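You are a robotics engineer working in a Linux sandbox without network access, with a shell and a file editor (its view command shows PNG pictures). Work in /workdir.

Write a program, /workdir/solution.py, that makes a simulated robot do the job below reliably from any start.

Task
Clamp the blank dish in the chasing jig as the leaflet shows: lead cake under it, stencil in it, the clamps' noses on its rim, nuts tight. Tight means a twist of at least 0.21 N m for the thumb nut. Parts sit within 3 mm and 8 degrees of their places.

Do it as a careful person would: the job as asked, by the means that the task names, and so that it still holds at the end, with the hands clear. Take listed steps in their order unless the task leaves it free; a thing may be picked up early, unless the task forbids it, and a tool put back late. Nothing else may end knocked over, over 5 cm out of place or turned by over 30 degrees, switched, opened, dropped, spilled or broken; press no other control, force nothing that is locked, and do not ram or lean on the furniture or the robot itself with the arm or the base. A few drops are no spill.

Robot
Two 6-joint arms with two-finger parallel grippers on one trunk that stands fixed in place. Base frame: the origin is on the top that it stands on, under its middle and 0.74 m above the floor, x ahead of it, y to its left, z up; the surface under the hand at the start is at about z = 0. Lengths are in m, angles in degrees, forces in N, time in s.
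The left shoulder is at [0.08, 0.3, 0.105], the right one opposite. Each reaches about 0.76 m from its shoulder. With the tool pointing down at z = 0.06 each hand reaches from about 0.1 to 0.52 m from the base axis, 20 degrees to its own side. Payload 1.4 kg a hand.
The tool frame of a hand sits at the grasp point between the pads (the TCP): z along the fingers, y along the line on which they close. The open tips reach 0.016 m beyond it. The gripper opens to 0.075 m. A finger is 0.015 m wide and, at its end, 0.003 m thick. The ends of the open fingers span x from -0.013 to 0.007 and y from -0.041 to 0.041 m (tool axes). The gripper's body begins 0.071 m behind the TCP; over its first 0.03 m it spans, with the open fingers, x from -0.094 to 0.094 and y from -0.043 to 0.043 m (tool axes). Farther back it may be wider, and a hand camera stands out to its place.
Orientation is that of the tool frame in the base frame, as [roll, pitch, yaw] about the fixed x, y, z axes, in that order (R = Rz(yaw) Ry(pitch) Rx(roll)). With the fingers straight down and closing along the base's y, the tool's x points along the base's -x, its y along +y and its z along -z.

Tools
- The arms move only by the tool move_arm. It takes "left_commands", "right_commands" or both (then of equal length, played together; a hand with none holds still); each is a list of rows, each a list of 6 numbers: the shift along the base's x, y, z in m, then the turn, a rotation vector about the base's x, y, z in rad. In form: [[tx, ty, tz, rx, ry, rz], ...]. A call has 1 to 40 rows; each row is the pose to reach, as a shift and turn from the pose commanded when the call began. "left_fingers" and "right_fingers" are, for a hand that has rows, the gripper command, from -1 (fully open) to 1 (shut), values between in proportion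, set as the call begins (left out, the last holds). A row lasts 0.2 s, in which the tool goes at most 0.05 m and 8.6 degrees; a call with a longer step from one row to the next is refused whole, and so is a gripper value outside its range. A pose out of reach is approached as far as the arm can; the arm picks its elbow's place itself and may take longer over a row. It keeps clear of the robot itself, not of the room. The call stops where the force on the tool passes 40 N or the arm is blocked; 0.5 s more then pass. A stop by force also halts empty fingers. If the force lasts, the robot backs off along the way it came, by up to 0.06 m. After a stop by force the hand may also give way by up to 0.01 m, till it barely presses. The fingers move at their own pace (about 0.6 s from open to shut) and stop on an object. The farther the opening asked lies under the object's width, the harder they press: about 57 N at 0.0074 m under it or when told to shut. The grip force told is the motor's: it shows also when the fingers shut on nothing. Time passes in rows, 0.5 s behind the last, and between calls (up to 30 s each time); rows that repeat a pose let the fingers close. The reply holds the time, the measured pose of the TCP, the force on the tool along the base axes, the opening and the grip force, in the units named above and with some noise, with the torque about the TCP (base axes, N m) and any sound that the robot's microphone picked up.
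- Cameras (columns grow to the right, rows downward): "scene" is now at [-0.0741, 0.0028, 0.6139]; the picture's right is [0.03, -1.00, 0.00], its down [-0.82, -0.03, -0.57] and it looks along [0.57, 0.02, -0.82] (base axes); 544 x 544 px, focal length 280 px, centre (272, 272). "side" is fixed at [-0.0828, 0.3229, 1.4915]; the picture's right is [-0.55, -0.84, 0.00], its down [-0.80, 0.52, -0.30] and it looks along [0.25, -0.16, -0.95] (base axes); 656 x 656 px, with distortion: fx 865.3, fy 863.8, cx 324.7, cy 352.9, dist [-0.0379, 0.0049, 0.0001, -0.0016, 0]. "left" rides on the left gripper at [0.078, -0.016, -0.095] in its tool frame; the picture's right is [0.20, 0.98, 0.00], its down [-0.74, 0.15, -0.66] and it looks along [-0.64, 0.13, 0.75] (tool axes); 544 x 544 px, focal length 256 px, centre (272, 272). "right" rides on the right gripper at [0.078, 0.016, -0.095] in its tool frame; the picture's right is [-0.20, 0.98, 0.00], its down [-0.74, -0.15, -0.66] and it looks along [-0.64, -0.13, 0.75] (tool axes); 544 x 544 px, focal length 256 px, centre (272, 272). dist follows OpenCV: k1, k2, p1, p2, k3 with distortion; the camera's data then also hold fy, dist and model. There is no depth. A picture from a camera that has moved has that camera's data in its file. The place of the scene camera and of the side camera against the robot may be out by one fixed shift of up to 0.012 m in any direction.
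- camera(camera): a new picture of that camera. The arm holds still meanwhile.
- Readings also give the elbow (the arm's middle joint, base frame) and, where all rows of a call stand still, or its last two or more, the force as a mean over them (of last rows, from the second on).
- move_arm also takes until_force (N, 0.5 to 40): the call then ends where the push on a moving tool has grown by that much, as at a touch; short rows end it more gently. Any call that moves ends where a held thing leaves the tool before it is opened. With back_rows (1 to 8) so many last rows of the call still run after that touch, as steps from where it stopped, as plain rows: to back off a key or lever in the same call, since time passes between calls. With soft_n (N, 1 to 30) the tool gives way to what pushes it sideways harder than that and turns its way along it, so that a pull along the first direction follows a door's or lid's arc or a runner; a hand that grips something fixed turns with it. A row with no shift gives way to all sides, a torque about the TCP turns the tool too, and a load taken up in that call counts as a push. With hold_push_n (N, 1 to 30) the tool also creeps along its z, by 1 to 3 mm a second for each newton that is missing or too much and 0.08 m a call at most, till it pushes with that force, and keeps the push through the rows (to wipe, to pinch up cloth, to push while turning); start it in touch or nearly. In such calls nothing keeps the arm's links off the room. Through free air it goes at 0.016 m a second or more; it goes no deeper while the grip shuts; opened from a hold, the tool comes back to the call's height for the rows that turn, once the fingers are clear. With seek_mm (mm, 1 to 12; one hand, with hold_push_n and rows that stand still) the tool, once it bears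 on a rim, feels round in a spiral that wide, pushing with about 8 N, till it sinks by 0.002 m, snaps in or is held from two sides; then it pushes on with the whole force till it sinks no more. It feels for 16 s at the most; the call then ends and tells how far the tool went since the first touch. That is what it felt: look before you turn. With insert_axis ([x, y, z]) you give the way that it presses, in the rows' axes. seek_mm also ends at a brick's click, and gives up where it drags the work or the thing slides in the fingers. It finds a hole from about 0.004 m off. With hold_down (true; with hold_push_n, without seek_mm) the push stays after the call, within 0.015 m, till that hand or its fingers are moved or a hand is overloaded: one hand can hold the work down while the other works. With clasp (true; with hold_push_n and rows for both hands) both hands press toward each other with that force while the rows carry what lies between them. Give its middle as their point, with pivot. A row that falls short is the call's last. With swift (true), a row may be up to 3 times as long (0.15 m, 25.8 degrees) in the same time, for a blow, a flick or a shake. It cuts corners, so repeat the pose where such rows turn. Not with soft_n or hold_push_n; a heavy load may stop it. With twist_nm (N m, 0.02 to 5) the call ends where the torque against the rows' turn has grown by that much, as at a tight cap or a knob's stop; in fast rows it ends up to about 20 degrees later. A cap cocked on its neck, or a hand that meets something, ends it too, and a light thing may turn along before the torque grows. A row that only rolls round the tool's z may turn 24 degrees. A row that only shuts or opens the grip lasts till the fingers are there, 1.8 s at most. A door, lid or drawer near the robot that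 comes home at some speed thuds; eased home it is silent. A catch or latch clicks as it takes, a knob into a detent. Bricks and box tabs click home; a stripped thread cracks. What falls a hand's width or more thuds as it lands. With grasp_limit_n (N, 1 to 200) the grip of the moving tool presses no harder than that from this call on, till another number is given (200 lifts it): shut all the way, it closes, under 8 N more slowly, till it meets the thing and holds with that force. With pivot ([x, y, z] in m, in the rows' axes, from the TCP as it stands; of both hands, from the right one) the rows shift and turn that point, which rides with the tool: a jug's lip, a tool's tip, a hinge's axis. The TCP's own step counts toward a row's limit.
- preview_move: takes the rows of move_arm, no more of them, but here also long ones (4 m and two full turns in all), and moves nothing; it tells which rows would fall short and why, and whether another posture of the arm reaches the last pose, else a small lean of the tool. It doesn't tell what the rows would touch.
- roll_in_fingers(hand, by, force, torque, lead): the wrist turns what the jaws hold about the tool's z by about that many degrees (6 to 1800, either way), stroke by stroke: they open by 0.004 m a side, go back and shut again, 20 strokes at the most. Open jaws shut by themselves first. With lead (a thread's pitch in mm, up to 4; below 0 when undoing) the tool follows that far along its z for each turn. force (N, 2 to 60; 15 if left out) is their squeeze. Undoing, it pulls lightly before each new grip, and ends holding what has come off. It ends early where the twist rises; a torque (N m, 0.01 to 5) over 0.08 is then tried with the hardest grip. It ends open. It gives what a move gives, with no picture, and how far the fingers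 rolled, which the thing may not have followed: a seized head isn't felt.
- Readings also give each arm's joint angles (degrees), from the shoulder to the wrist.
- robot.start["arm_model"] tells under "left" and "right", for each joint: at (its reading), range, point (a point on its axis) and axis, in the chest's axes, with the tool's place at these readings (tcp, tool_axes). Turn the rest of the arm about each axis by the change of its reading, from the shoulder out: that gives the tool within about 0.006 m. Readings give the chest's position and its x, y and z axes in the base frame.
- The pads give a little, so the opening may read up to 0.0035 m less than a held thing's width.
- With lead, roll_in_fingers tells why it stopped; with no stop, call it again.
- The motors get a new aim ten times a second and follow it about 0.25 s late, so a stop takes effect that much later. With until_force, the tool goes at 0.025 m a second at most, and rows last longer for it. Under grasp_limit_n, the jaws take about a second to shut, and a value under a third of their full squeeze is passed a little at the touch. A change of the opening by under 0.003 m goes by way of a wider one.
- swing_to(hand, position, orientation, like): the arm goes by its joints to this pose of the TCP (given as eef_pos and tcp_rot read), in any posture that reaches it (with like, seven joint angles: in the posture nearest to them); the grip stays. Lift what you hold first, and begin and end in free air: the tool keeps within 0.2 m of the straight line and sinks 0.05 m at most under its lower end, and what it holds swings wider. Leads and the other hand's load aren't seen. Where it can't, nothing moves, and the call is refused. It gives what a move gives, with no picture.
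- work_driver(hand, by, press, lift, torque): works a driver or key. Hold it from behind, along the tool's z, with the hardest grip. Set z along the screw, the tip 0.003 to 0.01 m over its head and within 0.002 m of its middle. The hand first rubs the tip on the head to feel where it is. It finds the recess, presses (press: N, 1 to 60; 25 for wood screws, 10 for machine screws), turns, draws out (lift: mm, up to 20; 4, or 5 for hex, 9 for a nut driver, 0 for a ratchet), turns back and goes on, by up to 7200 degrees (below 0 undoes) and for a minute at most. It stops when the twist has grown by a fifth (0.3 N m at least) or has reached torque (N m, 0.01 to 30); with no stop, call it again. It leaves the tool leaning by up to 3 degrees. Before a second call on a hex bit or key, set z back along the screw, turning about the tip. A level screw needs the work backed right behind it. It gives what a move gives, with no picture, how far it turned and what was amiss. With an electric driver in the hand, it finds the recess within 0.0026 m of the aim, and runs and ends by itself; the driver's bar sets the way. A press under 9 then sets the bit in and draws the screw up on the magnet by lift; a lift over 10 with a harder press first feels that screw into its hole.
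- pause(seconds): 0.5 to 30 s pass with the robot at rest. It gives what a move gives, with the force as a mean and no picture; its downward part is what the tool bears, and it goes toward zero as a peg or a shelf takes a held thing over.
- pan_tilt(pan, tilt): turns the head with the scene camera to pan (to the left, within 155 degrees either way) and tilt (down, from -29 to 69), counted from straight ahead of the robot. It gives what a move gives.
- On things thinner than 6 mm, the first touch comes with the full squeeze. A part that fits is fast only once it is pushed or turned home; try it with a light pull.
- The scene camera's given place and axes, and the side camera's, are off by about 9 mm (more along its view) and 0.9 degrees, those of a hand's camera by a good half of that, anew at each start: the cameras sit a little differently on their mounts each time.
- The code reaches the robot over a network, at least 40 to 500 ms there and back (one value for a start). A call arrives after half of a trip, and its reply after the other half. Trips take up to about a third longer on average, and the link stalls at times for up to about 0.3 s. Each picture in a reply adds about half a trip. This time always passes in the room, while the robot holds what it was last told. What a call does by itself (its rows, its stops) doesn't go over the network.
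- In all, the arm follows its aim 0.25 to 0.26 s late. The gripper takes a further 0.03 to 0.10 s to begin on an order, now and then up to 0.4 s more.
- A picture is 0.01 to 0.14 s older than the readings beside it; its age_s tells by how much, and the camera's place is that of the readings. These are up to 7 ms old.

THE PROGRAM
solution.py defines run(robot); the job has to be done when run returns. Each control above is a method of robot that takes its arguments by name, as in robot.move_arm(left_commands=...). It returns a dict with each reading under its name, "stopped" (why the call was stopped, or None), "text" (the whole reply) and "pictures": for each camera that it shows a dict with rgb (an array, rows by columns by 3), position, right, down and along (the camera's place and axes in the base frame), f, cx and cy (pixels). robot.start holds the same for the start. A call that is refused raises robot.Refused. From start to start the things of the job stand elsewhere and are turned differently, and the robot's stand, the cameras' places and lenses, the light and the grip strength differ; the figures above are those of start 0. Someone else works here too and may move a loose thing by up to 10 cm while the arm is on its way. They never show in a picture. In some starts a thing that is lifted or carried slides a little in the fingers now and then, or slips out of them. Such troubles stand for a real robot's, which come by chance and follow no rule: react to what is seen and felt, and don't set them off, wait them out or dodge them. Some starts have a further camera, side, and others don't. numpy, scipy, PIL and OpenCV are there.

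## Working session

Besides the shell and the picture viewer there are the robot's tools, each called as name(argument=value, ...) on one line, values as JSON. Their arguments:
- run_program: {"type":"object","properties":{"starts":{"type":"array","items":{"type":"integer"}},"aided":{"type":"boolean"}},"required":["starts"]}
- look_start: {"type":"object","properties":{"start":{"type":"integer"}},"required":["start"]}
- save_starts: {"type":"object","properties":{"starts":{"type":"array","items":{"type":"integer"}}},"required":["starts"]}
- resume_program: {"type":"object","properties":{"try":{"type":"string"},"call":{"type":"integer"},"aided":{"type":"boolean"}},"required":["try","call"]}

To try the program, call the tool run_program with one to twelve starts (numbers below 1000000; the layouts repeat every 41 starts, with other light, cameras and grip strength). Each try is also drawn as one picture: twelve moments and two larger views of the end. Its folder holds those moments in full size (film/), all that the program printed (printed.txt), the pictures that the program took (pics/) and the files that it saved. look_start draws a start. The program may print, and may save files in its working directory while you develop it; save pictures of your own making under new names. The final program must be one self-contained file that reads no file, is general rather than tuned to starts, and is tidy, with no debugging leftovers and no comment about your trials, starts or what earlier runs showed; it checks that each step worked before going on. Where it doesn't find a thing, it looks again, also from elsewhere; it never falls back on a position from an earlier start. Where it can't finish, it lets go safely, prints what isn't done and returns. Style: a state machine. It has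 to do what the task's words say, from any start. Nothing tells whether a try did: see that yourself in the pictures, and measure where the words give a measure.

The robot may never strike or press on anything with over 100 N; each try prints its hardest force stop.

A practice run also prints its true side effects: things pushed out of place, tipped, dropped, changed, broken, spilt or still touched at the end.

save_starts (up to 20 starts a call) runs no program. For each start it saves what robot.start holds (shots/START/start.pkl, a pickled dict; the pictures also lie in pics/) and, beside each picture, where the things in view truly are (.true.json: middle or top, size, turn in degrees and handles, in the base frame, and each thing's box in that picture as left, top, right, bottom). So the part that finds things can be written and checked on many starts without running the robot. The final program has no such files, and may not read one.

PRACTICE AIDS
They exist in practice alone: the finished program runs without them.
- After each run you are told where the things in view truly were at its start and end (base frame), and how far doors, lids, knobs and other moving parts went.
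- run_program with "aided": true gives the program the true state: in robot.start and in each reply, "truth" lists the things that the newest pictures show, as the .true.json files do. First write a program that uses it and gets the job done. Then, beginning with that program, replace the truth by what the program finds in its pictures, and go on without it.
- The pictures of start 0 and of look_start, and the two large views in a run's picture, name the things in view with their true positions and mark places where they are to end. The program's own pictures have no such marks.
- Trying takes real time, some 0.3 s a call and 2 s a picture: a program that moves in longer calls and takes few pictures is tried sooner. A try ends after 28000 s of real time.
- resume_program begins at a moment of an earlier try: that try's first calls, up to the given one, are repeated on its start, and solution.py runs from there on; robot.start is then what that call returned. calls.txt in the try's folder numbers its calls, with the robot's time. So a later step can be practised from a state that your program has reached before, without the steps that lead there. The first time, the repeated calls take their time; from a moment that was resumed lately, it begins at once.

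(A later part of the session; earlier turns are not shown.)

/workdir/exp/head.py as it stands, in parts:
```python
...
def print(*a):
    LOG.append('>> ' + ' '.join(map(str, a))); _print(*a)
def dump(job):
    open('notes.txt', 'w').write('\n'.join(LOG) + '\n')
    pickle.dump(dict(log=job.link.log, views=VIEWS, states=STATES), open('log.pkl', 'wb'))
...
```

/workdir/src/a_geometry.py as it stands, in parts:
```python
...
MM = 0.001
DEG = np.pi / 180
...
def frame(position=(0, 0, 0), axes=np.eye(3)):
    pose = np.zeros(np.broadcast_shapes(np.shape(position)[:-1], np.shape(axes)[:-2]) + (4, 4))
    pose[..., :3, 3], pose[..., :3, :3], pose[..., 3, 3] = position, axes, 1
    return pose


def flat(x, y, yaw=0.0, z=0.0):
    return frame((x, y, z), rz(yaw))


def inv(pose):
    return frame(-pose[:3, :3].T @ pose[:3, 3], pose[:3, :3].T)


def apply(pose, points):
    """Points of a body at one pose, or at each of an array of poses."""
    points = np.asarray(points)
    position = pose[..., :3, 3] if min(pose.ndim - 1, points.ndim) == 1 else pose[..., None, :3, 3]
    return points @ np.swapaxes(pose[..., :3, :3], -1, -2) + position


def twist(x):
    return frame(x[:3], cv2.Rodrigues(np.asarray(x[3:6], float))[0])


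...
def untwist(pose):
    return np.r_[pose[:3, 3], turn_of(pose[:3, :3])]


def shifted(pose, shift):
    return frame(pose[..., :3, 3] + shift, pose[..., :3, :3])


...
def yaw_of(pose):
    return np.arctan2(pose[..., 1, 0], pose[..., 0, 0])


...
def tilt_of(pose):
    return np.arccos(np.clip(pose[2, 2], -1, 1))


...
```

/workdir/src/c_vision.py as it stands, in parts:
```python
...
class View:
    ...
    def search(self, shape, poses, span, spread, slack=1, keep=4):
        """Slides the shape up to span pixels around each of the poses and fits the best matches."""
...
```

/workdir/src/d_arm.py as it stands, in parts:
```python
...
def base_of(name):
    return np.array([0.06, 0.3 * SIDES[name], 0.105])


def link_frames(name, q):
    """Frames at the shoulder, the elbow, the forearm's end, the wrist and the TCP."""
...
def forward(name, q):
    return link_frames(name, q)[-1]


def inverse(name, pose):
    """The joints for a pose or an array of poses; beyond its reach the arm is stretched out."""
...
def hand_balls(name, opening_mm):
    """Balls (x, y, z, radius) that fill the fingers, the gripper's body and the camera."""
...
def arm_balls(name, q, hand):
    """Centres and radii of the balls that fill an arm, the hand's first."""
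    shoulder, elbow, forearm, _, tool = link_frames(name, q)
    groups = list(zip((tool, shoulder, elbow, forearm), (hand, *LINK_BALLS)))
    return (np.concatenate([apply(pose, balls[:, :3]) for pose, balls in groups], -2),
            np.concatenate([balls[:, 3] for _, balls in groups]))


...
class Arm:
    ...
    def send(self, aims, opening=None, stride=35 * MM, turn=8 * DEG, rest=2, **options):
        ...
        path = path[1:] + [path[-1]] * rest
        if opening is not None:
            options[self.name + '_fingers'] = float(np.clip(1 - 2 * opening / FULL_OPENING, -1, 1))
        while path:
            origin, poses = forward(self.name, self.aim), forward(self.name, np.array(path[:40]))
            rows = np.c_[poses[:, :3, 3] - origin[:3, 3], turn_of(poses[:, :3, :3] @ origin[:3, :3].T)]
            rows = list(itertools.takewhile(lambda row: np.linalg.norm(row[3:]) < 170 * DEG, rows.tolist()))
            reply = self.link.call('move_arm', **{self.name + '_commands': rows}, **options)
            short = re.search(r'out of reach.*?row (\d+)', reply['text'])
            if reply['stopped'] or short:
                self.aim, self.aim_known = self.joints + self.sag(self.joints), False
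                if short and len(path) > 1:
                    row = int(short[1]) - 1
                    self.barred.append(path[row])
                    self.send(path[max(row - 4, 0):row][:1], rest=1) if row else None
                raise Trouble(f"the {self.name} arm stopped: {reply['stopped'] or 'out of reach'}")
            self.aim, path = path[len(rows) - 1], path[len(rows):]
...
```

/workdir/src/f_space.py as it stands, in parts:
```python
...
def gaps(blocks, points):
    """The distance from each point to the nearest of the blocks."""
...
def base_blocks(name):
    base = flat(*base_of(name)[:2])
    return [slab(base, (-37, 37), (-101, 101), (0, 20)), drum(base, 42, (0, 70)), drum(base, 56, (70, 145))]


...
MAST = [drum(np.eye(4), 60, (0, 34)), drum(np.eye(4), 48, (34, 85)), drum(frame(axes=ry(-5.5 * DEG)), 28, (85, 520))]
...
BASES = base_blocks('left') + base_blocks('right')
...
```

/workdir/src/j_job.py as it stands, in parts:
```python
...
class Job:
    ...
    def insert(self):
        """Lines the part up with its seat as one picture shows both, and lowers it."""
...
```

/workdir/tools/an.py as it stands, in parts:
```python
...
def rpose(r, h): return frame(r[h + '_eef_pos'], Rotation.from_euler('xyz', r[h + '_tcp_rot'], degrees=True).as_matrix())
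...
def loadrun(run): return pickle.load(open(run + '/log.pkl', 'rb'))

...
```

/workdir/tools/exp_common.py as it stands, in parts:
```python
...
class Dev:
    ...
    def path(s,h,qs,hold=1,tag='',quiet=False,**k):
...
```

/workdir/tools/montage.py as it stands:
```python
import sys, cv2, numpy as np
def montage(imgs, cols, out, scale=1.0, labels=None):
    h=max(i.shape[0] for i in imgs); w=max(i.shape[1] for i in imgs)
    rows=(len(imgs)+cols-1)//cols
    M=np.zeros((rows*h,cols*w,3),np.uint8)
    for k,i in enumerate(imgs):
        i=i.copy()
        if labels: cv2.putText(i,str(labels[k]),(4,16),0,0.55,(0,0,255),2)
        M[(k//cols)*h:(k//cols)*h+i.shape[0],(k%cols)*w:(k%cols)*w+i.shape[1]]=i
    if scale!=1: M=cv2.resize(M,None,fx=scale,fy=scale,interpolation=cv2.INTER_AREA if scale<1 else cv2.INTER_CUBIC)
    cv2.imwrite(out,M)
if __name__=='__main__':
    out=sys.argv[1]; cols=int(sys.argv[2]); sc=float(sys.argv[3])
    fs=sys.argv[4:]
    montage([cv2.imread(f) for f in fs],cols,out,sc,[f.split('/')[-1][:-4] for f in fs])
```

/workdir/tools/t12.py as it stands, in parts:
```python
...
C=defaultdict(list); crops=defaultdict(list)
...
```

```bash
cd /workdir && export OMP_NUM_THREADS=1 OPENBLAS_NUM_THREADS=1 && cat > tools/m2.py <<'E'
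from an import *
R=pickle.load(open('v/sight.pkl','rb'))
def grav(q):
    # rough gravity torques on joints 1,2,3 (N m), arm of ~ 1.0 + 0.7 + 0.9 kg
    sh,el,fo,wr,to=link_frames('left',np.r_[0,q[1:]])
    cs=[(apply(sh,np.array([0,0,0.15])),1.0*9.8),(apply(el,np.array([-0.05,0,0.13])),0.9*9.8),(apply(fo,np.array([-0.02,0,0.06])),0.4*9.8),(apply(to,np.array([-0.035,0,-0.1])),0.7*9.8)]
    t=np.zeros(6)
    for j,(F,k) in enumerate(((sh,0),(el,1),(fo,2))): t[j+1]=sum(w*(c[0]-F[0,3]) for c,w in cs[k:])
    ax=fo[:3,0]; t[4]=np.cross(cs[3][0]-wr[:3,3],[0,0,-cs[3][1]])@ax
    return t
for r in R:
    r['g']=grav(r['q']); r['g0']=grav(r['home'])
    floor=np.diag(np.array([0.5*MM]*3+[0.2*DEG]*3)**2)
    if r['kind']!='jig': floor[2,2]=(1.2*MM)**2; floor[0,0]=floor[1,1]=(1*MM)**2
    if r['kind'] not in('jig','clamp'): floor[5,5]=1e4
    cov=np.linalg.inv(r['weight']+1e-3*np.eye(6))+floor
    r['W']=np.linalg.cholesky(np.linalg.inv(cov)).T
    if r['kind'] not in('jig','clamp'):
        P=forward(r['name'],r['q']+r['errors'][:6])@r['mount']@r['seen']; r['true']=flat(*r['true'][:2,3],yaw_of(P))
EXTRA={'comp':(4,np.array([0.3,0.3,1,1])*DEG),'gain':(6,np.full(6,0.02)),'tilt':(2,np.full(2,1*DEG)),'len':(3,np.full(3,3*MM)),'camrot':(3,np.full(3,0.5*DEG)),'camsh':(3,np.full(3,2*MM)),'toolrot':(2,np.full(2,2*DEG)),'sin':(6,np.full(6,1*DEG)),'cos':(6,np.full(6,1*DEG))}
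BASE=np.r_[np.array([2,0.8,0.8,3.5,3.5,2])*DEG,20*MM,20*MM,6*MM]
def pose(r,x,terms):
    p={};k=9
    for t in terms: p[t]=x[k:k+EXTRA[t][0]]; k+=EXTRA[t][0]
    q=r['q']+x[:6]
    if 'comp' in p: q=q+np.r_[0,p['comp'],0]*(r['g']-r['g0'])
    if 'gain' in p: q=q+p['gain']*(r['q']-r['home'])
    if 'sin' in p: q=q+p['sin']*np.sin(r['q']-r['home'])
    if 'cos' in p: q=q+p['cos']*(np.cos(r['q']-r['home'])-1)
    T=forward(r['name'],q)
    if 'len' in p:
        F=link_frames(r['name'],q); T=shifted(T,F[0][:3,2]*p['len'][0]+F[1][:3,2]*p['len'][1]+T[:3,2]*p['len'][2])
    if 'tilt' in p: B=frame(base_of(r['name'])); T=B@twist(np.r_[0,0,0,p['tilt'],0])@inv(B)@T
    if 'toolrot' in p: T=T@twist(np.r_[0,0,0,p['toolrot'],0])
    T=shifted(T,x[6:9])@r['mount']
    if 'camrot' in p: T=T@twist(np.r_[0,0,0,p['camrot']])
    if 'camsh' in p: T=T@twist(np.r_[p['camsh'],0,0,0])
    return T
def fit(rs,terms,scale=1):
    sp=np.concatenate([BASE*scale]+[EXTRA[t][1] for t in terms]); J=[r for r in rs if r['kind']=='jig'][0]['true']
    def res(x):
        jig=J@flat(*x[-3:])
        return np.concatenate([x[:-3]/sp,x[-3:]/[8*MM,8*MM,1*DEG]]+[r['W']@untwist(inv(pose(r,x,terms)@r['seen'])@(jig if r['kind']=='jig' else r['true'])) for r in rs])
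    s=least_squares(res,np.zeros(len(sp)+3),loss='soft_l1',f_scale=2,x_scale='jac',max_nfev=10)
    return s
if __name__=='__main__':
    groups={}
    for r in R:
        if not r['held']: groups.setdefault((r['run'],r['name']),[]).append(r)
    groups={k:v for k,v in groups.items() if len(v)>=9}
    for terms in eval(sys.argv[1]):
        cost=[];X=[]
        for k,rs in groups.items():
            s=fit(rs,terms,2); cost.append(s.cost); X.append(s.x)
        print(terms,np.round(cost),round(sum(cost)),flush=True)
        if len(sys.argv)>2:
            for k,x in zip(groups,X): print(k[0][9:],k[1],x[:6]/DEG,x[6:9]/MM,x[9:-3]/np.concatenate([EXTRA[t][1] for t in terms]+[[]]))
E
time python3 tools/m2.py "[[],['comp'],['gain'],['tilt'],['len'],['camrot'],['camsh'],['toolrot'],['sin','cos']]"
```

```text
[] [178.  88.  50. 112.  28. 152.  97. 179. 176.  44.  33. 171.  52.] 1360
['comp'] [101.  80.  41.  92.  22. 124.  78. 155. 152.  35.  26. 151.  37.] 1094
['gain'] [147.  92.  42.  88.  21. 121.  71. 171.  64.  35.  27. 333.  37.] 1248
['tilt'] [113.  55.  38. 108.   9.  98.  79. 183. 151.  34.  30. 453.  30.] 1382
['len'] [122.  71.  50.  96.  25. 122.  77. 178. 153.  39.  29. 415.  43.] 1418
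['camrot'] [110.  82.  48.  98.  25. 148.  77. 168. 149.  39.  33. 400.  45.] 1423
['camsh'] [149.  79.  48.  98.  27. 136.  73. 169. 175.  38.  32. 165.  44.] 1235
['toolrot'] [198.  84.  49.  98.  23. 150.  79. 164. 179.  41.  32. 524.  46.] 1667
['sin', 'cos'] [175.  70.  39.  86.  20. 115.  68. 192.  50.  31.  26. 157.  30.] 1059
real	1m8.105s
user	1m8.045s
sys	0m0.048s
```

```bash
cd /workdir && export OMP_NUM_THREADS=1; python3 - <<'E'
import sys; sys.path.insert(0,'tools')
from an import *
D=loadrun('runs/019_start5')
n=0
for i,l in enumerate(D['log']):
    if 'out of reach' in l[2].get('text',''):
        n+=1
        r=l[2]; t=r['text']; t=t[t.index('left hand out'):].split('\n')[0]
        q=inverse('left',rpose(r,'left')); c,rad=arm_balls('left',q,hand_balls('left',75))
        g=gaps(MAST,c)-rad; 
        if n%3==1: print(i,t[:200],'mast gap %.0f ball %d'%(g.min()/MM,g.argmin()),'bases %.0f'%((gaps(BASES,c)-rad).min()/MM), np.round(c[g.argmin()]/MM))
print(D['states'][-1]['arms']['left']['errors'])
E
```

```text
227 left hand out of reach, approached as far as the arm can: row 2 (row 2: the arm would meet the robot's body; short by 0.004 m and 3.0 degrees) mast gap 57 ball 67 bases 31 [-10. 110. 108.]
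265 left hand out of reach, approached as far as the arm can: row 5 (row 5: the arm would meet the robot's body; short by 0.004 m and 1.0 degrees) mast gap 49 ball 113 bases 36 [ 58.  84. 245.]
282 left hand out of reach, approached as far as the arm can: row 5 (row 5: the arm would meet the robot's body; short by 0.003 m and 1.0 degrees) mast gap 33 ball 113 bases 36 [ 20.  92. 246.]
296 left hand out of reach, approached as far as the arm can: row 8 (row 8: the arm would meet the robot's body; short by 0.006 m and 2.0 degrees) mast gap 31 ball 113 bases 40 [-31.  99. 232.]
311 left hand out of reach, approached as far as the arm can: row 5 (row 5: the arm would meet the robot's body; short by 0.004 m and 1.0 degrees) mast gap 31 ball 113 bases 35 [-30.  98. 228.]
326 left hand out of reach, approached as far as the arm can: row 8 (row 8: the arm would meet the robot's body; short by 0.005 m and 3.0 degrees) mast gap 60 ball 69 bases 36 [ 49.  99. 115.]
343 left hand out of reach, approached as far as the arm can: row 6 (row 6: the arm would meet the robot's body; short by 0.004 m and 1.0 degrees) mast gap 42 ball 113 bases 33 [-42. 108. 229.]
364 left hand out of reach, approached as far as the arm can: row 4 (row 4: the arm would meet the robot's body; short by 0.009 m and 1.0 degrees) mast gap 35 ball 113 bases 29 [ 12.  97. 242.]
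[ 0.01  0.   -0.02 -0.06  0.03  0.05 -0.01 -0.   -0.  ]
```

```bash
cd /workdir && export OMP_NUM_THREADS=1; cat exp/selfcol.py | head -40; python3 - <<'E'
import sys; sys.path.insert(0,'tools')
from an import *
D=loadrun('runs/019_start5')
for q in D['states'][-1]['arms']['left']['barred']:
    c,rad=arm_balls('left',q,hand_balls('left',75)); T=forward('left',q)
    s=''
    for n,b in zip(('plate','lo','hi'),base_blocks('left')):
        g=gaps([b],c)-rad; s+=' %s %.0f b%d'%(n,g.min()/MM,g.argmin())
    for n,b in zip(('m0','m1','m2'),MAST):
        g=gaps([b],c)-rad; s+=' %s %.0f b%d'%(n,g.min()/MM,g.argmin())
    print(np.round(q/DEG),np.round(T[:3,3]/MM),np.round(apply(T,np.array([-0.044,0,-0.09]))/MM),s)
print(np.round(hand_balls('left',75)[[60,67,69,90,95,96,97,98,99,100,101,102,103,104,105]]/MM), len(hand_balls('left',75)))
E
```

```text
def run(robot):
    import re, time
    job = Job(robot)
    out = []
    for arm in job.arms:
        job.park(arm)
    for arm in job.arms:
        job.choose_parking(arm); job.park(arm)
    for arm in job.arms:
        other = [a for a in job.arms if a is not arm][0]
        job.travel(arm, np.array([-25 * SIDES[arm.name], -10, 95, 80, 0, 0]) * DEG)
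        for opening in (75 * MM, 40 * MM):
            arm.set_fingers(opening)
            space = job.space(arm, opening)
            n = 0
            while n < 220:
                c = [base_of(arm.name), base_of(other.name), np.zeros(3)][n % 3]
                a, r = RANDOM.uniform(-2.2, 2.2), RANDOM.uniform(0.05, 0.25)
                tool = frame((c[0] + r * np.cos(a), c[1] + r * np.sin(a), 0.017), downward(RANDOM.uniform(-np.pi, np.pi), RANDOM.uniform(-40, 50) * DEG))
                away = unit(np.array([np.cos(a), np.sin(a), 0.5]))
                qs = inverse(arm.name, shifted(tool, away * np.linspace(0.1, 0, 21)[:, None]))
                if not usable(qs).all(): continue
                g = space.clearance(qs)[0]
                if g[0] < 0.045 or g[-1] > 0.03: continue
                lead = np.linspace(arm.aim, qs[0], 20)[1:]
                if space.clearance(lead)[0].min() < 0.04: continue
                qs = np.vstack([lead, qs]); origin = forward(arm.name, arm.aim)
                rows = [[*map(float, p[:3, 3] - origin[:3, 3]), *map(float, turn_of(p[:3, :3] @ origin[:3, :3].T))] for p in forward(arm.name, qs)]
                try:
                    reply = robot.preview_move(**{arm.name + '_commands': rows})
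                except robot.Refused as e:
                    print('refused', e); n += 1; continue
                out.append(dict(name=arm.name, qs=qs, opening=opening, text=reply['text'], other=other.joints, keys=list(reply)))
                n += 1
        job.park(arm)
    pickle.dump(out, open('selfcol.pkl', 'wb'))
[-126.  -18.  136.   72.  -13.   57.] [ 48. 159.  74.] [-20. 162. 147.]  plate 39 b5 lo 57 b27 hi 29 b83 m0 69 b17 m1 58 b66 m2 62 b113
[-129.  -15.  136.   73.  -19.   54.] [ 54. 156.  78.] [-21. 162. 144.]  plate 43 b5 lo 59 b47 hi 29 b83 m0 70 b25 m1 57 b67 m2 71 b113
[-83. -23. 135.  71.  -1. -79.] [ 39. 150.  71.] [ 82. 142. 162.]  plate 40 b0 lo 66 b41 hi 37 b77 m0 59 b3 m1 55 b69 m2 69 b113
[-93. -25. 135.  72. -13. -89.] [ 45. 150.  72.] [ 68. 144. 169.]  plate 39 b0 lo 66 b40 hi 36 b77 m0 61 b3 m1 55 b69 m2 45 b113
[-82. -20. 135.  72.  -2. -77.] [ 42. 160.  65.] [ 85. 144. 154.]  plate 36 b2 lo 57 b23 hi 32 b76 m0 67 b10 m1 57 b69 m2 71 b113
[-92. -22. 135.  72. -13. -87.] [ 49. 153.  64.] [ 72. 142. 161.]  plate 33 b0 lo 62 b40 hi 36 b77 m0 63 b10 m1 53 b69 m2 43 b113
[-102.  -24.  135.   74.  -23.  -98.] [ 51. 150.  72.] [ 56. 146. 172.]  plate 39 b0 lo 64 b40 hi 35 b78 m0 64 b3 m1 54 b69 m2 32 b113
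[-92. -24. 135.  72. -13. -87.] [ 49. 151.  70.] [ 72. 145. 167.]  plate 37 b0 lo 63 b40 hi 35 b77 m0 63 b3 m1 56 b69 m2 48 b113
[-81. -20. 135.  71.  -2. -75.] [ 45. 154.  64.] [ 88. 141. 154.]  plate 34 b0 lo 61 b40 hi 36 b76 m0 63 b10 m1 54 b69 m2 73 b113
[-116.  -17.  133.   80.  -29. -113.] [ 42. 155.  70.] [ 29. 149. 170.]  plate 39 b0 lo 61 b22 hi 34 b80 m0 66 b10 m1 53 b69 m2 34 b113
[-91. -22. 135.  72. -11. -86.] [ 47. 154.  65.] [ 72. 142. 161.]  plate 34 b0 lo 61 b40 hi 35 b77 m0 64 b10 m1 53 b69 m2 45 b113
[-116.  -17.  133.   79.  -29. -113.] [ 39. 150.  69.] [ 27. 146. 169.]  plate 38 b0 lo 66 b40 hi 38 b80 m0 60 b3 m1 48 b69 m2 32 b113
[-116.  -17.  133.   80.  -29. -113.] [ 42. 155.  70.] [ 29. 149. 170.]  plate 39 b0 lo 61 b22 hi 34 b80 m0 66 b10 m1 53 b69 m2 34 b113
[-116.  -17.  133.   79.  -29. -113.] [ 37. 151.  69.] [ 27. 146. 168.]  plate 37 b0 lo 65 b40 hi 37 b81 m0 60 b3 m1 49 b69 m2 32 b113
[-102.  -23.  135.   74.  -21.  -97.] [ 50. 152.  68.] [ 56. 145. 168.]  plate 37 b0 lo 62 b40 hi 35 b77 m0 65 b10 m1 53 b69 m2 30 b113
[-72. -16. 134.  71.   7. -66.] [ 43. 154.  67.] [102. 139. 146.]  plate 36 b2 lo 62 b23 hi 37 b76 m0 62 b3 m1 56 b69 m2 76 b83
[-105.  -23.  136.   75.  -23.  -98.] [ 47. 160.  67.] [ 50. 152. 166.]  plate 35 b0 lo 54 b40 hi 28 b78 m0 70 b10 m1 58 b69 m2 33 b113
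[-101.  -24.  134.   76.  -20.  -99.] [ 48. 157.  73.] [ 58. 151. 172.]  plate 40 b0 lo 59 b15 hi 30 b79 m0 70 b3 m1 60 b69 m2 36 b113
[-119.  -18.  134.   82.  -29. -116.] [ 37. 163.  71.] [ 24. 158. 170.]  plate 39 b0 lo 54 b22 hi 26 b80 m0 71 b10 m1 60 b69 m2 47 b113
[-119.  -18.  134.   80.  -29. -116.] [ 34. 158.  69.] [ 22. 155. 169.]  plate 36 b0 lo 59 b40 hi 30 b81 m0 65 b3 m1 56 b69 m2 45 b113
[-105.  -23.  136.   77.  -21.  -98.] [ 45. 168.  67.] [ 50. 156. 167.]  plate 36 b0 lo 48 b22 hi 23 b78 m0 76 b18 m1 63 b69 m2 35 b113
[-105.  -23.  136.   76.  -21. -100.] [ 43. 162.  66.] [ 49. 153. 166.]  plate 34 b0 lo 54 b40 hi 28 b78 m0 70 b10 m1 59 b69 m2 33 b113
[-118.  -18.  134.   81.  -29. -115.] [ 36. 159.  70.] [ 23. 155. 169.]  plate 37 b0 lo 59 b40 hi 30 b81 m0 67 b3 m1 57 b69 m2 44 b113Traceback (most recent call last):
  File "<stdin>", line 12, in <module>
IndexError: index 102 is out of bounds for axis 0 with size 102
```

```bash
cd /workdir && export OMP_NUM_THREADS=1 OPENBLAS_NUM_THREADS=1 && sed -i 's/max_nfev=10/max_nfev=30/; s/s=least_squares(res,np.zeros(len(sp)+3),/x0=np.zeros(len(sp)+3); x0[:9]=rs[0]["errors"]; s=least_squares(res,x0,/' tools/m2.py && (python3 tools/m2.py "[[],['comp']]" v > v/a.txt & python3 tools/m2.py "[['comp','gain'],['comp','sin','cos']]" v > v/b.txt; wait; cat v/a.txt v/b.txt | cut -c1-230)
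```

```text
[] [109.  88.  50. 112.  28. 152.  97. 162.  67.  44.  33. 153.  52.] 1147
start0 left [-0.83  0.16 -1.64  6.65 -3.44  1.04] [ 19.74  -1.73 -11.91] []
start0 right [ 0.08  0.24  0.33 -3.56  0.11  0.23] [-13.22  -0.15   3.27] []
start1 left [ 0.03  0.19 -1.67 -0.5  -0.98  3.21] [-9.38 -7.35 -5.73] []
start10 left [-0.51 -0.38  0.15  1.32 -1.26 -2.1 ] [ 5.37  1.16 -2.34] []
start3 left [-0.32  0.16 -1.09  1.48 -0.91  0.06] [ 1.2  -0.53 -5.69] []
start4 left [ 0.08  0.09  0.57 -0.6   1.32  3.3 ] [0.63 1.98 0.59] []
start4 right [0.39 0.77 0.04 0.4  1.18 1.7 ] [ 2.97 -0.15  3.91] []
start5 left [ 0.33  0.25 -0.71 -3.71  1.72  2.13] [-18.49   1.29  -0.56] []
start5 right [ 0.35  1.31 -0.19  1.42  1.18 -7.84] [6.   4.68 1.84] []
start7 left [ 0.08  0.13  0.29 -0.27  1.54 -1.05] [-0.09  2.79  0.8 ] []
start8 right [-0.77 -0.38  1.    1.39 -2.21  2.01] [10.07 -3.85  0.44] []
start9 right [ 1.11  0.07  1.55  1.14  2.25 -1.53] [12.54  1.9   4.29] []
start9 left [ 0.17  0.64 -1.41  1.14  1.42 -0.96] [-2.12  4.36 -4.81] []
['comp'] [ 63.  80.  41.  92.  22. 124.  78. 139.  60.  35.  26. 142.  37.] 938
start0 left [-0.98 -0.09 -1.26  6.34 -3.62  1.37] [ 20.09  -3.87 -11.27] [0.31 0.49 1.5  1.97]
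start0 right [ 0.04  0.1   0.35 -3.55  0.08  0.25] [-12.93   0.05   2.7 ] [0.1  0.63 0.42 0.23]
start1 left [ 0.11 -0.06 -0.93 -1.25 -1.04  3.01] [-8.61 -8.09 -3.73] [ 0.05  0.81  0.23 -0.38]
start10 left [-0.5  -0.32  0.05  1.5  -1.27 -2.12] [ 5.63  0.89 -3.23] [0.22 0.55 1.1  0.97]
start3 left [-0.2   0.1  -0.44  0.54 -0.91  0.2 ] [ 0.42 -1.02 -3.42] [-0.08  0.15  0.72 -0.93]
start4 left [ 0.05 -0.11  1.1  -1.07  1.3   3.35] [1.39 1.6  1.59] [ 0.27 -0.4   1.06  0.23]
start4 right [ 0.36  0.09 -0.42  1.19  1.18  1.64] [ 2.98  0.02 -1.28] [0.17 0.4  0.7  1.94]
start5 left [ 0.35 -0.09 -0.46 -3.71  1.75  2.15] [-17.79   0.62  -1.42] [ 0.21 -1.06  0.77  0.66]
start5 right [ 0.48  0.63  0.51  1.25  1.44 -7.74] [6.59 6.25 1.28] [ 0.4  -0.58 -0.05  1.25]
start7 left [ 0.1  -0.14  0.67 -0.48  1.53 -1.07] [0.77 3.14 0.72] [ 0.24  0.26  0.26 -0.32]
start8 right [-0.66 -0.58  0.8   1.85 -2.22  2.12] [10.52 -4.67 -1.41] [0.28 1.07 0.25 0.97]
start9 right [ 1.14  0.05  1.71  0.9   2.33 -1.5 ] [12.28  2.01  5.11] [ 0.09  1.98 -0.23 -0.64]
start9 left [-0.03  0.63 -1.83  1.31  1.42 -0.84] [-1.93  5.71 -6.71] [0.11 0.03 1.19 0.04]
['comp', 'gain'] [ 52.  76.  39.  86.  19. 118.  71. 131.  50.  32.  25. 140.  34.] 873
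start0 left [-1.32  0.35 -1.65  6.15 -3.67  1.21] [ 17.76  -2.1  -10.24] [ 0.25  1.04  1.97  0.44 -0.36  0.19  0.33  0.66 -0.55 -0.06]
start0 right [ 0.03 -0.09  1.2  -4.19  0.    0.24] [-12.35  -0.1    5.04] [-0.11  0.55  0.67 -0.53  0.03  0.06 -0.31  0.09 -0.4  -0.02]
start1 left [ 0.1  -0.19 -0.07 -1.73 -1.05  3.02] [-7.76 -7.98 -1.32] [ 0.11  0.7   0.76 -0.19  0.07 -0.36 -0.36  0.57  0.13  0.01]
start10 left [-0.51 -0.36 -0.62  2.22 -1.3  -2.17] [ 5.95  0.89 -6.37] [ 0.01  0.3   0.71 -0.37  0.04  0.24 -0.08 -0.59 -0.57 -0.07]
start3 left [-0.39  0.26  0.45 -0.65 -0.93  0.18] [ 0.44 -0.36  1.42] [ 0.21  0.56  0.73 -0.19 -0.22 -0.34  0.17  0.09  0.19 -0.1 ]
start4 left [ 0.01  0.01  0.17 -0.26  1.31  3.35] [ 0.61  2.02 -1.68] [ 0.51 -0.59  1.15 -0.27 -0.09 -0.07  0.33  0.13 -0.2   0.05]
start4 right [ 0.39  0.01 -1.24  1.93  1.17  1.52] [ 2.28  0.23 -5.42] [-0.2   0.22 -0.1  -0.34 -0.14  0.32 -0.22 -0.91 -0.89 -0.13]
start5 left [ 0.4  -0.05 -1.55 -2.63  1.72  2.36] [-17.68   0.27  -5.78] [ 0.07 -1.39  0.33 -0.1   0.02  0.47  0.19 -0.42 -0.25  0.1 ]
start5 right [-0.4  -0.86  1.45  1.8   1.4  -7.91] [ 8.61 11.7  -6.  ] [-0.3  -0.45 -0.32 -0.06  0.74  0.55 -0.63 -0.45 -0.38  0.26]
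start7 left [ 0.15 -0.15  0.21 -0.1   1.51 -1.18] [ 0.46  3.52 -1.55] [ 0.24  0.02 -0.3  -2.07 -0.17 -0.09 -0.13 -0.89 -0.66 -0.08]
start8 right [-0.68 -0.55  0.31  2.34 -2.23  2.09] [10.56 -4.52 -3.44] [ 0.47  1.16  0.01  0.16 -0.05 -0.13  0.06 -0.23 -0.36 -0.01]
start9 right [ 1.16  0.    2.17  0.46  2.33 -1.51] [12.32  1.9   6.82] [ 0.29  1.92 -0.21 -0.73  0.01 -0.48 -0.12  0.03 -0.01 -0.05]
start9 left [-0.19  0.34 -0.82  0.62  1.41 -0.88] [-1.05  6.64 -4.1 ] [-0.4   0.25  1.2  -0.62  0.19  0.32 -0.42 -0.02 -0.19 -0.01]
['comp', 'sin', 'cos'] [ 46.  67.  38.  84.  19. 112.  68. 119.  49.  29.  24. 137.  28.] 819
start0 left [-1.4   0.43 -1.59  5.92 -3.8   1.1 ] [17.48 -2.41 -9.57] [ 0.26  0.91  1.52 -0.04 -0.41 -0.04 -0.1  -0.14 -0.66 -0.17 -0.34 -0.37 -0.94  1.6  -0.78  0.01]
start0 right [-0.06  0.32  0.84 -4.3   0.17  0.  ] [-14.75   0.57   6.08] [-0.18  0.76  0.73 -0.89 -0.46 -0.3  -0.61  0.5  -0.3   0.07 -0.96 -0.25 -0.55 -0.59 -0.08 -0.52]
start1 left [ 0.1  -0.18 -0.38 -1.51 -1.07  2.94] [-8.37 -8.01 -2.25] [ 0.01  0.4   0.7  -0.22 -0.03 -0.08 -0.13  0.93  0.23  0.02  0.22 -1.08  0.53 -0.72  0.14 -0.09]
start10 left [-0.4  -0.36 -0.48  2.07 -1.3  -2.19] [ 5.79  0.77 -5.79] [ 0.18  0.35  0.71 -0.47  0.05 -0.08 -0.37 -0.8  -0.69 -0.11  0.18 -0.11 -0.53  0.09  0.19  0.05]
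start3 left [-0.44  0.28  0.54 -0.7  -1.02  0.18] [ 0.72 -0.56  1.68] [ 0.21  0.62  0.66 -0.31 -0.23 -0.13  0.11  0.01  0.17 -0.27 -0.24 -0.41 -0.23  0.1  -0.32  0.09]
start4 left [-0.11 -0.09  0.42 -0.44  1.26  3.37] [ 1.09  1.7  -1.13] [ 0.12 -0.76  1.1  -0.2   0.09  0.7   0.37 -0.28 -0.24  0.07 -0.44 -1.37  0.77  0.57 -0.29  0.04]
start4 right [ 0.43 -0.04 -1.23  1.92  1.28  1.53] [ 2.11  0.04 -5.55] [ 0.08  0.31 -0.37 -0.03  0.07 -0.16 -0.35 -0.8  -1.1  -0.5   0.4   0.08 -0.19 -1.15  0.75  0.34]
start5 left [ 0.66  0.05 -1.63 -2.62  1.62  2.4 ] [-18.01   0.23  -5.61] [ 0.39 -1.19  0.36 -0.09  0.55 -0.14  0.19 -0.69 -0.37  0.03 -0.11  0.45 -0.44  1.12 -0.97  0.13]
start5 right [-0.6  -0.81  1.35  1.79  1.36 -8.03] [ 8.5  11.33 -6.12] [-0.29 -0.54 -0.24 -0.07  1.07  0.59 -0.53 -0.72 -0.47  0.38 -0.34 -0.34 -0.62  0.27 -0.29 -0.22]
start7 left [ 0.2  -0.24  0.33  0.    1.58 -0.71] [ 0.72  3.73 -1.77] [ 0.11 -0.06 -0.37 -2.26  0.04  0.16 -0.09 -0.85 -0.87 -0.14  1.12 -0.31  0.65 -0.21  0.27  0.44]
start8 right [-0.57 -0.61  0.3   2.3  -2.19  2.22] [10.36 -5.02 -3.65] [ 0.42  1.1   0.14  0.15 -0.08 -0.24  0.35 -0.47 -0.34  0.02 -0.19  0.14  0.75  0.48  0.04  0.03]
start9 right [ 1.14 -0.03  2.19  0.41  2.38 -1.49] [12.35  2.12  6.74] [ 0.29  1.96  0.   -0.7  -0.1  -0.67 -0.27 -0.49  0.06 -0.08 -0.35  0.09 -0.15  1.76  0.17  0.  ]
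start9 left [-0.18  0.24  0.26 -0.3   1.24 -1.21] [0.55 5.82 0.16] [-0.22  0.43  0.74 -0.34  0.89 -0.19 -1.09 -0.36 -0.31  0.05 -0.58  0.02 -0.88 -0.19 -0.87 -0.29]
```

```bash
cd /workdir && export OMP_NUM_THREADS=1 OPENBLAS_NUM_THREADS=1 && cat > tools/m3.py <<'E'
from m2 import *
from multiprocessing import Pool
runs=sorted({r['run'] for r in R})
def P(r,e,c):
    return shifted(forward(r['name'],r['q']+e[:6]+np.r_[0,c,0]*DEG*(r['g']-r['g0'])),e[6:9])@r['mount']
def trial(cfg):
    sp=np.r_[np.array(cfg['j'])*DEG,20*MM,20*MM,cfg.get('z',6)*MM]; c=np.array(cfg['c']); out=[]; J=[]
    for run in runs:
        rs=[r for r in R if r['run']==run]; cal=[r for r in rs if r['cal'] and r['kind']=='jig']; J0=cal[0]['true']
        H={r['name']:r for r in cal}
        def res(x):
            jig=J0@flat(*x[:3]); E=dict(left=x[3:12],right=x[12:]); t=[x[:3]/[15*MM,15*MM,3*DEG]]
            for n,e in E.items():
                h=H[n]['home']; t+=[e/sp,(shifted(forward(n,h+e[:6]),e[6:])-forward(n,h))[:3,3]/(cfg['slip']*MM)]
            return np.concatenate(t+[r['W']@untwist(inv(P(r,E[r['name']],c)@r['seen'])@jig) for r in cal])
        x=least_squares(res,np.r_[0,0,0,H['left']['errors'],H['right']['errors']],loss='soft_l1',f_scale=2,x_scale='jac',max_nfev=12).x
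        E=dict(left=x[3:12],right=x[12:]); jig=J0@flat(*x[:3])
        for r in rs:
            if r['cal']: continue
            T=P(r,E[r['name']],c)@r['seen']
            if r['kind']=='jig': J.append(untwist(inv(jig)@T))
            else: out.append((run,r['kind'],r['i'],np.r_[(T-r['true'])[:3,3]/MM,tilt_of(T)/DEG]))
    A=np.array([o[3] for o in out]); J=np.array(J)
    s='%s xy %.1f z %.1f z90 %.1f zmax %.1f tilt %.2f | jig %s'%(cfg,np.sqrt((A[:,:2]**2).sum(1).mean()),np.sqrt((A[:,2]**2).mean()),np.percentile(abs(A[:,2]),90),abs(A[:,2]).max(),A[:,3].mean(),np.sqrt((J**2).mean(0))*np.r_[[1e3]*3,[1/DEG]*3])
    if cfg.get('v'): s+='\n'+'\n'.join('%s %s %d %s'%o for o in out if abs(o[3][2])>3.5)
    return s
if __name__=='__main__':
    with Pool(2) as p:
        for s in p.imap(trial,eval(sys.argv[1])): print(s,flush=True)
E
python3 tools/m3.py "[dict(j=j,c=c,slip=s) for j in ([2,.8,.8,3.5,3.5,2],[.3,.25,.25,3.5,3.5,3.5],[.1,.1,.1,3.5,3.5,3.5]) for c in ([0,0,0,0],[.06,.15,.7,.8]) for s in (5,2)]"
```

```text
{'j': [2, 0.8, 0.8, 3.5, 3.5, 2], 'c': [0, 0, 0, 0], 'slip': 5} xy 6.1 z 3.0 z90 4.7 zmax 9.9 tilt 0.79 | jig [1.52 1.73 0.73 0.43 0.44 0.22]
{'j': [2, 0.8, 0.8, 3.5, 3.5, 2], 'c': [0, 0, 0, 0], 'slip': 2} xy 6.1 z 2.9 z90 4.6 zmax 10.0 tilt 0.79 | jig [1.52 1.67 0.74 0.43 0.44 0.22]
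{'j': [2, 0.8, 0.8, 3.5, 3.5, 2], 'c': [0.06, 0.15, 0.7, 0.8], 'slip': 5} xy 6.2 z 2.7 z90 4.0 zmax 9.3 tilt 0.78 | jig [1.19 1.61 0.71 0.4  0.47 0.21]
{'j': [2, 0.8, 0.8, 3.5, 3.5, 2], 'c': [0.06, 0.15, 0.7, 0.8], 'slip': 2} xy 6.3 z 2.6 z90 4.1 zmax 9.3 tilt 0.78 | jig [1.19 1.57 0.73 0.4  0.46 0.21]
{'j': [0.3, 0.25, 0.25, 3.5, 3.5, 3.5], 'c': [0, 0, 0, 0], 'slip': 5} xy 5.7 z 3.1 z90 4.6 zmax 10.0 tilt 0.78 | jig [1.3  1.58 0.73 0.44 0.42 0.23]
{'j': [0.3, 0.25, 0.25, 3.5, 3.5, 3.5], 'c': [0, 0, 0, 0], 'slip': 2} xy 5.7 z 3.0 z90 4.5 zmax 10.1 tilt 0.78 | jig [1.3  1.55 0.75 0.43 0.42 0.23]
{'j': [0.3, 0.25, 0.25, 3.5, 3.5, 3.5], 'c': [0.06, 0.15, 0.7, 0.8], 'slip': 5} xy 5.6 z 2.7 z90 4.0 zmax 9.2 tilt 0.78 | jig [0.92 1.42 0.76 0.41 0.45 0.22]
{'j': [0.3, 0.25, 0.25, 3.5, 3.5, 3.5], 'c': [0.06, 0.15, 0.7, 0.8], 'slip': 2} xy 5.6 z 2.6 z90 4.0 zmax 9.2 tilt 0.78 | jig [0.92 1.4  0.78 0.4  0.45 0.22]
{'j': [0.1, 0.1, 0.1, 3.5, 3.5, 3.5], 'c': [0, 0, 0, 0], 'slip': 5} xy 5.3 z 3.1 z90 5.0 zmax 10.1 tilt 0.78 | jig [1.2  1.46 0.72 0.46 0.41 0.25]
{'j': [0.1, 0.1, 0.1, 3.5, 3.5, 3.5], 'c': [0, 0, 0, 0], 'slip': 2} xy 5.3 z 3.1 z90 4.9 zmax 10.1 tilt 0.78 | jig [1.2  1.43 0.73 0.45 0.42 0.25]
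{'j': [0.1, 0.1, 0.1, 3.5, 3.5, 3.5], 'c': [0.06, 0.15, 0.7, 0.8], 'slip': 5} xy 4.6 z 2.7 z90 4.1 zmax 9.5 tilt 0.78 | jig [0.84 1.27 0.78 0.41 0.44 0.25]
{'j': [0.1, 0.1, 0.1, 3.5, 3.5, 3.5], 'c': [0.06, 0.15, 0.7, 0.8], 'slip': 2} xy 4.4 z 2.7 z90 3.9 zmax 9.4 tilt 0.77 | jig [0.84 1.26 0.8  0.41 0.44 0.25]
```

```bash
cd /workdir && export OMP_NUM_THREADS=1; ls runs/*/selfcol.pkl; python3 - <<'E'
import sys; sys.path.insert(0,'tools')
from an import *
import re
ok=[];bad=[]
for f in glob.glob('runs/*/selfcol.pkl'):
    for o in pickle.load(open(f,'rb')):
        m=re.search(r'row (\d+)',o['text']); k=int(m[1])-1 if m and 'meet' in o['text'] else None
        if m and k is None: continue
        for q in o['qs'][18:k]: ok.append((o['name'],q,round(o['opening']/MM)))
        if k is not None: bad.append((o['name'],o['qs'][k],round(o['opening']/MM),o['text'][:0]))
D=loadrun('runs/019_start5'); b5=[('left',q,75,'5') for q in D['states'][-1]['arms']['left']['barred']]
def feats(n,q,op):
    hb=hand_balls(n,op); c,rad=arm_balls(n,q,hb); body=np.arange(len(c))>=len(hb)-12; hand=np.arange(len(c))<len(hb)
    own=base_blocks(n); g=gaps(own[2:],c)-rad
    return [(gaps(BASES,c)-rad)[hand&~body].min()/MM,g[hand&~body].min()/MM,g[hand&body].min()/MM,(gaps(MAST,c)-rad).min()/MM,q[2]/DEG,q[3]/DEG,q[1]/DEG,forward(n,q)[2,3]/MM]
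A=np.array([feats(*o[:3]) for o in ok]); B=np.array([feats(*o[:3]) for o in bad]); C=np.array([feats(*o[:3]) for o in b5])
print(len(A),len(B)); print('fingers-bases, fingers-hi, body-hi, mast, elbow, wrist, shoulder, z')
print(np.round(C[::3]))
for lo in range(0,60,5): print(lo,'ok',((A[:,1]>=lo)&(A[:,1]<lo+5)).sum(),'bad',((B[:,1]>=lo)&(B[:,1]<lo+5)).sum(),'| body ok',((A[:,2]>=lo)&(A[:,2]<lo+5)).sum(),'bad',((B[:,2]>=lo)&(B[:,2]<lo+5)).sum())
print('max elbow ok',np.sort(A[:,4])[-5:], (A[:,4]>133).sum())
print(np.round(B[(B[:,0]>22)&(B[:,3]>22)]))
pickle.dump((ok,bad,b5),open('v/self.pkl','wb'))
E
```

```text
runs/015_start0/selfcol.pkl
16275 456
fingers-bases, fingers-hi, body-hi, mast, elbow, wrist, shoulder, z
[[ 29.  29.  49.  58. 136.  72. -18.  74.]
 [ 36.  36.  55.  45. 135.  72. -25.  72.]
 [ 35.  35.  54.  32. 135.  74. -24.  72.]
 [ 34.  34.  56.  34. 133.  80. -17.  70.]
 [ 34.  34.  56.  34. 133.  80. -17.  70.]
 [ 36.  37.  58.  56. 134.  71. -16.  67.]
 [ 26.  26.  49.  47. 134.  82. -18.  71.]
 [ 28.  28.  47.  33. 136.  76. -23.  66.]]
0 ok 1 bad 5 | body ok 25 bad 23
5 ok 10 bad 16 | body ok 62 bad 23
10 ok 33 bad 21 | body ok 103 bad 19
15 ok 64 bad 6 | body ok 132 bad 10
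20 ok 81 bad 13 | body ok 179 bad 13
25 ok 115 bad 11 | body ok 208 bad 19
30 ok 133 bad 10 | body ok 252 bad 9
35 ok 152 bad 7 | body ok 262 bad 9
40 ok 182 bad 17 | body ok 286 bad 6
45 ok 255 bad 12 | body ok 356 bad 12
50 ok 266 bad 7 | body ok 361 bad 6
55 ok 268 bad 6 | body ok 376 bad 6
max elbow ok [165.54 165.98 166.45 167.35 168.23] 4382
[[ 32.  32.  48. 109. 148.  56. -12.  33.]
 [ 38.  38.  37. 105. 157.  45. -21.  33.]
 [ 59. 417. 421.  69.  49.  58.  55.  33.]
 [ 44. 344. 349.  40.  84.  42.  37.  26.]
 [ 88. 122.  60. 134. 157.  12. -30.  33.]
 [ 61. 105.   1. 184. 139.  50. -16.  33.]
 [ 52. 391. 406.  39.  35.  81.  66.  19.]
 [ 92. 366. 378.  73.  63.  62.  47.  35.]
 [ 51.  94.   4. 189. 142.  48. -15.  17.]
 [ 28. 367. 362.  50.  84.  34.  37.  17.]
 [ 37. 405. 412.  42.  42.  71.  62.  33.]
 [ 85. 107.   9. 167. 150.  35. -29.  26.]
 [ 49. 367. 380.  54.  59.  67.  49.  30.]
 [ 66. 464. 452.  65.  42.  47.  59.  44.]
 [ 84. 119.  36.  82. 160.  14. -36.  26.]
 [ 40.  41.  -1. 246. 138.  64.  -1.  24.]
 [ 29. 355. 352.  35.  89.  31.  36.  17.]
 [ 73.  73.   2. 202. 152.  41. -35.  24.]
 [113. 145.  48.  61. 153.  15. -28.  33.]
 [ 75. 321. 336.  54.  67.  76.  44.  26.]
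 [ 34. 338. 355.  47.  65.  69.  46.  17.]
 [ 33.  48.  -3. 232. 137.  64.  -6.  33.]
 [ 47. 341. 347.  40.  84.  44.  37.  28.]
 [ 36. 403. 401.  78.  35.  83.  62.  21.]
 [ 24.  27.  35.  52. 143.  68.  -1.  48.]
 [ 37.  75.   4. 266. 134.  62.   3.  17.]
 [ 30. 403. 395.  49.  64.  51.  47.  17.]
 [ 95. 120.  32. 140. 151.  25. -26.  24.]
 [ 28. 405. 394.  92.  47.  72.  57.  24.]
 [ 30.  78.  -6. 212. 138.  58. -14.  35.]
 [ 31. 344. 341.  34.  76.  62.  43.  17.]
 [ 36. 373. 362.  46.  79.  44.  39.  17.]
 [ 25.  38.  37. 144. 149.  58. -25.  26.]
 [ 51. 341. 337.  36.  77.  61.  40.  21.]
 [ 66.  76.   1. 147. 150.  43. -33.  28.]
 [ 32.  32.   9. 175. 159.  49. -52.  30.]
 [ 27.  38. -16. 175. 146.  59. -19.  21.]
 [ 25.  44.  30. 165. 157.  49. -25.  46.]
 [ 36.  49.  -0. 132. 139.  62.  -6.  26.]
 [ 33.  83.  -2. 222. 135.  59.  -8.  30.]
 [ 97. 135.  49. 132. 163.   6. -36.  24.]
 [ 44. 354. 348.  51.  61.  72.  49.  19.]
 [ 59.  99.   2. 200. 139.  50. -13.  24.]
 [ 96. 128.  54. 142. 155.  18. -31.  30.]
 [ 92.  92.   5. 189. 147.  42. -25.  24.]
 [ 59. 373. 372.  39.  55.  74.  58.  17.]
 [ 96.  96.  10. 241. 147.  40. -28.  35.]
 [ 51. 382. 377.  46.  59.  68.  52.  28.]
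 [ 22.  34.   0. 114. 138.  66.   3.  26.]
 [ 61. 432. 413.  71.  57.  49.  51.  26.]
 [112. 112.   8. 212. 146.  37. -21.  17.]
 [ 55. 349. 344.  36.  78.  56.  40.  26.]
 [ 66.  84.  10. 100. 155.  34. -39.  37.]
 [ 85. 113.  11. 185. 144.  41. -25.  39.]
 [ 55. 431. 426.  61.  33.  72.  63.  17.]
 [ 55.  94.   1.  95. 141.  48. -18.  30.]
 [ 45.  47.   2. 201. 137.  65.   4.  21.]
 [ 26.  40.  45. 111. 153.  47. -34.  24.]
 [ 48. 347. 356.  49.  72.  60.  44.  30.]
 [ 26. 430. 411.  62.  67.  34.  47.  26.]
 [110. 117.   9. 177. 150.  32. -28.  21.]
 [106. 106.   8. 222. 141.  44. -19.  30.]
 [113. 113.   8. 221. 152.  31. -29.  19.]
 [ 34. 360. 374.  54.  60.  67.  47.  26.]
 [ 29.  91.   2. 113. 136.  57.  -4.  19.]
 [ 24.  24.  24.  84. 152.  56. -33.  46.]
 [ 45.  68.  -1. 252. 135.  64.   1.  24.]
 [ 24.  35.  50. 154. 147.  56. -23.  35.]
 [ 26. 366. 378.  53.  61.  63.  47.  26.]
 [ 31.  31.  25. 145. 157.  46. -44.  17.]
 [ 34.  47.   0. 198. 135.  66.   4.  26.]
 [ 70.  82.  -5. 220. 138.  58. -10.  28.]
 [ 96. 119.  12. 141. 147.  35. -26.  33.]
 [ 65. 371. 385.  65.  54.  70.  51.  26.]
 [ 77. 112.   8. 129. 144.  39. -21.  24.]
 [ 30.  68.  -4. 147. 149.  45. -28.  17.]
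 [ 92. 350. 364.  59.  65.  67.  48.  21.]
 [ 68.  98.   1.  58. 141.  47. -21.  37.]
 [ 24.  58.   6. 263. 134.  67.  12.  17.]
 [ 23.  23.  29. 104. 149.  58. -30.  37.]
 [ 80.  80.  33. 172. 162.  26. -45.  24.]
 [ 24. 419. 393.  50.  65.  44.  46.  28.]
 [ 64.  95.   8. 163. 144.  43. -21.  26.]
 [ 33. 368. 359.  86.  62.  69.  48.  19.]
 [ 89.  89.  -2. 226. 137.  55. -13.  33.]
 [ 40. 392. 389.  53.  57.  64.  50.  21.]
 [ 42. 392. 388.  53.  56.  66.  51.  21.]
 [ 87. 358. 355.  65.  68.  66.  45.  19.]
 [ 89. 104.  10. 159. 151.  34. -32.  28.]
 [ 23.  48.  52.  74. 142.  65.  -2.  46.]
 [ 78. 326. 324.  57.  66.  80.  45.  19.]
 [ 84.  84.   1. 217. 145.  46. -24.  26.]
 [ 53. 430. 406.  62.  70.  34.  45.  30.]
 [ 29. 429. 402.  58.  58.  49.  51.  17.]
 [ 30.  30.  18. 119. 155.  55. -47.  42.]
 [ 49. 380. 378.  51.  56.  72.  52.  21.]
 [ 40.  54.  48.  70. 151.  52. -18.  44.]
 [ 91. 125.  34. 123. 159.  15. -35.  28.]
 [ 77. 115.  30. 110. 159.  17. -34.  17.]]
```

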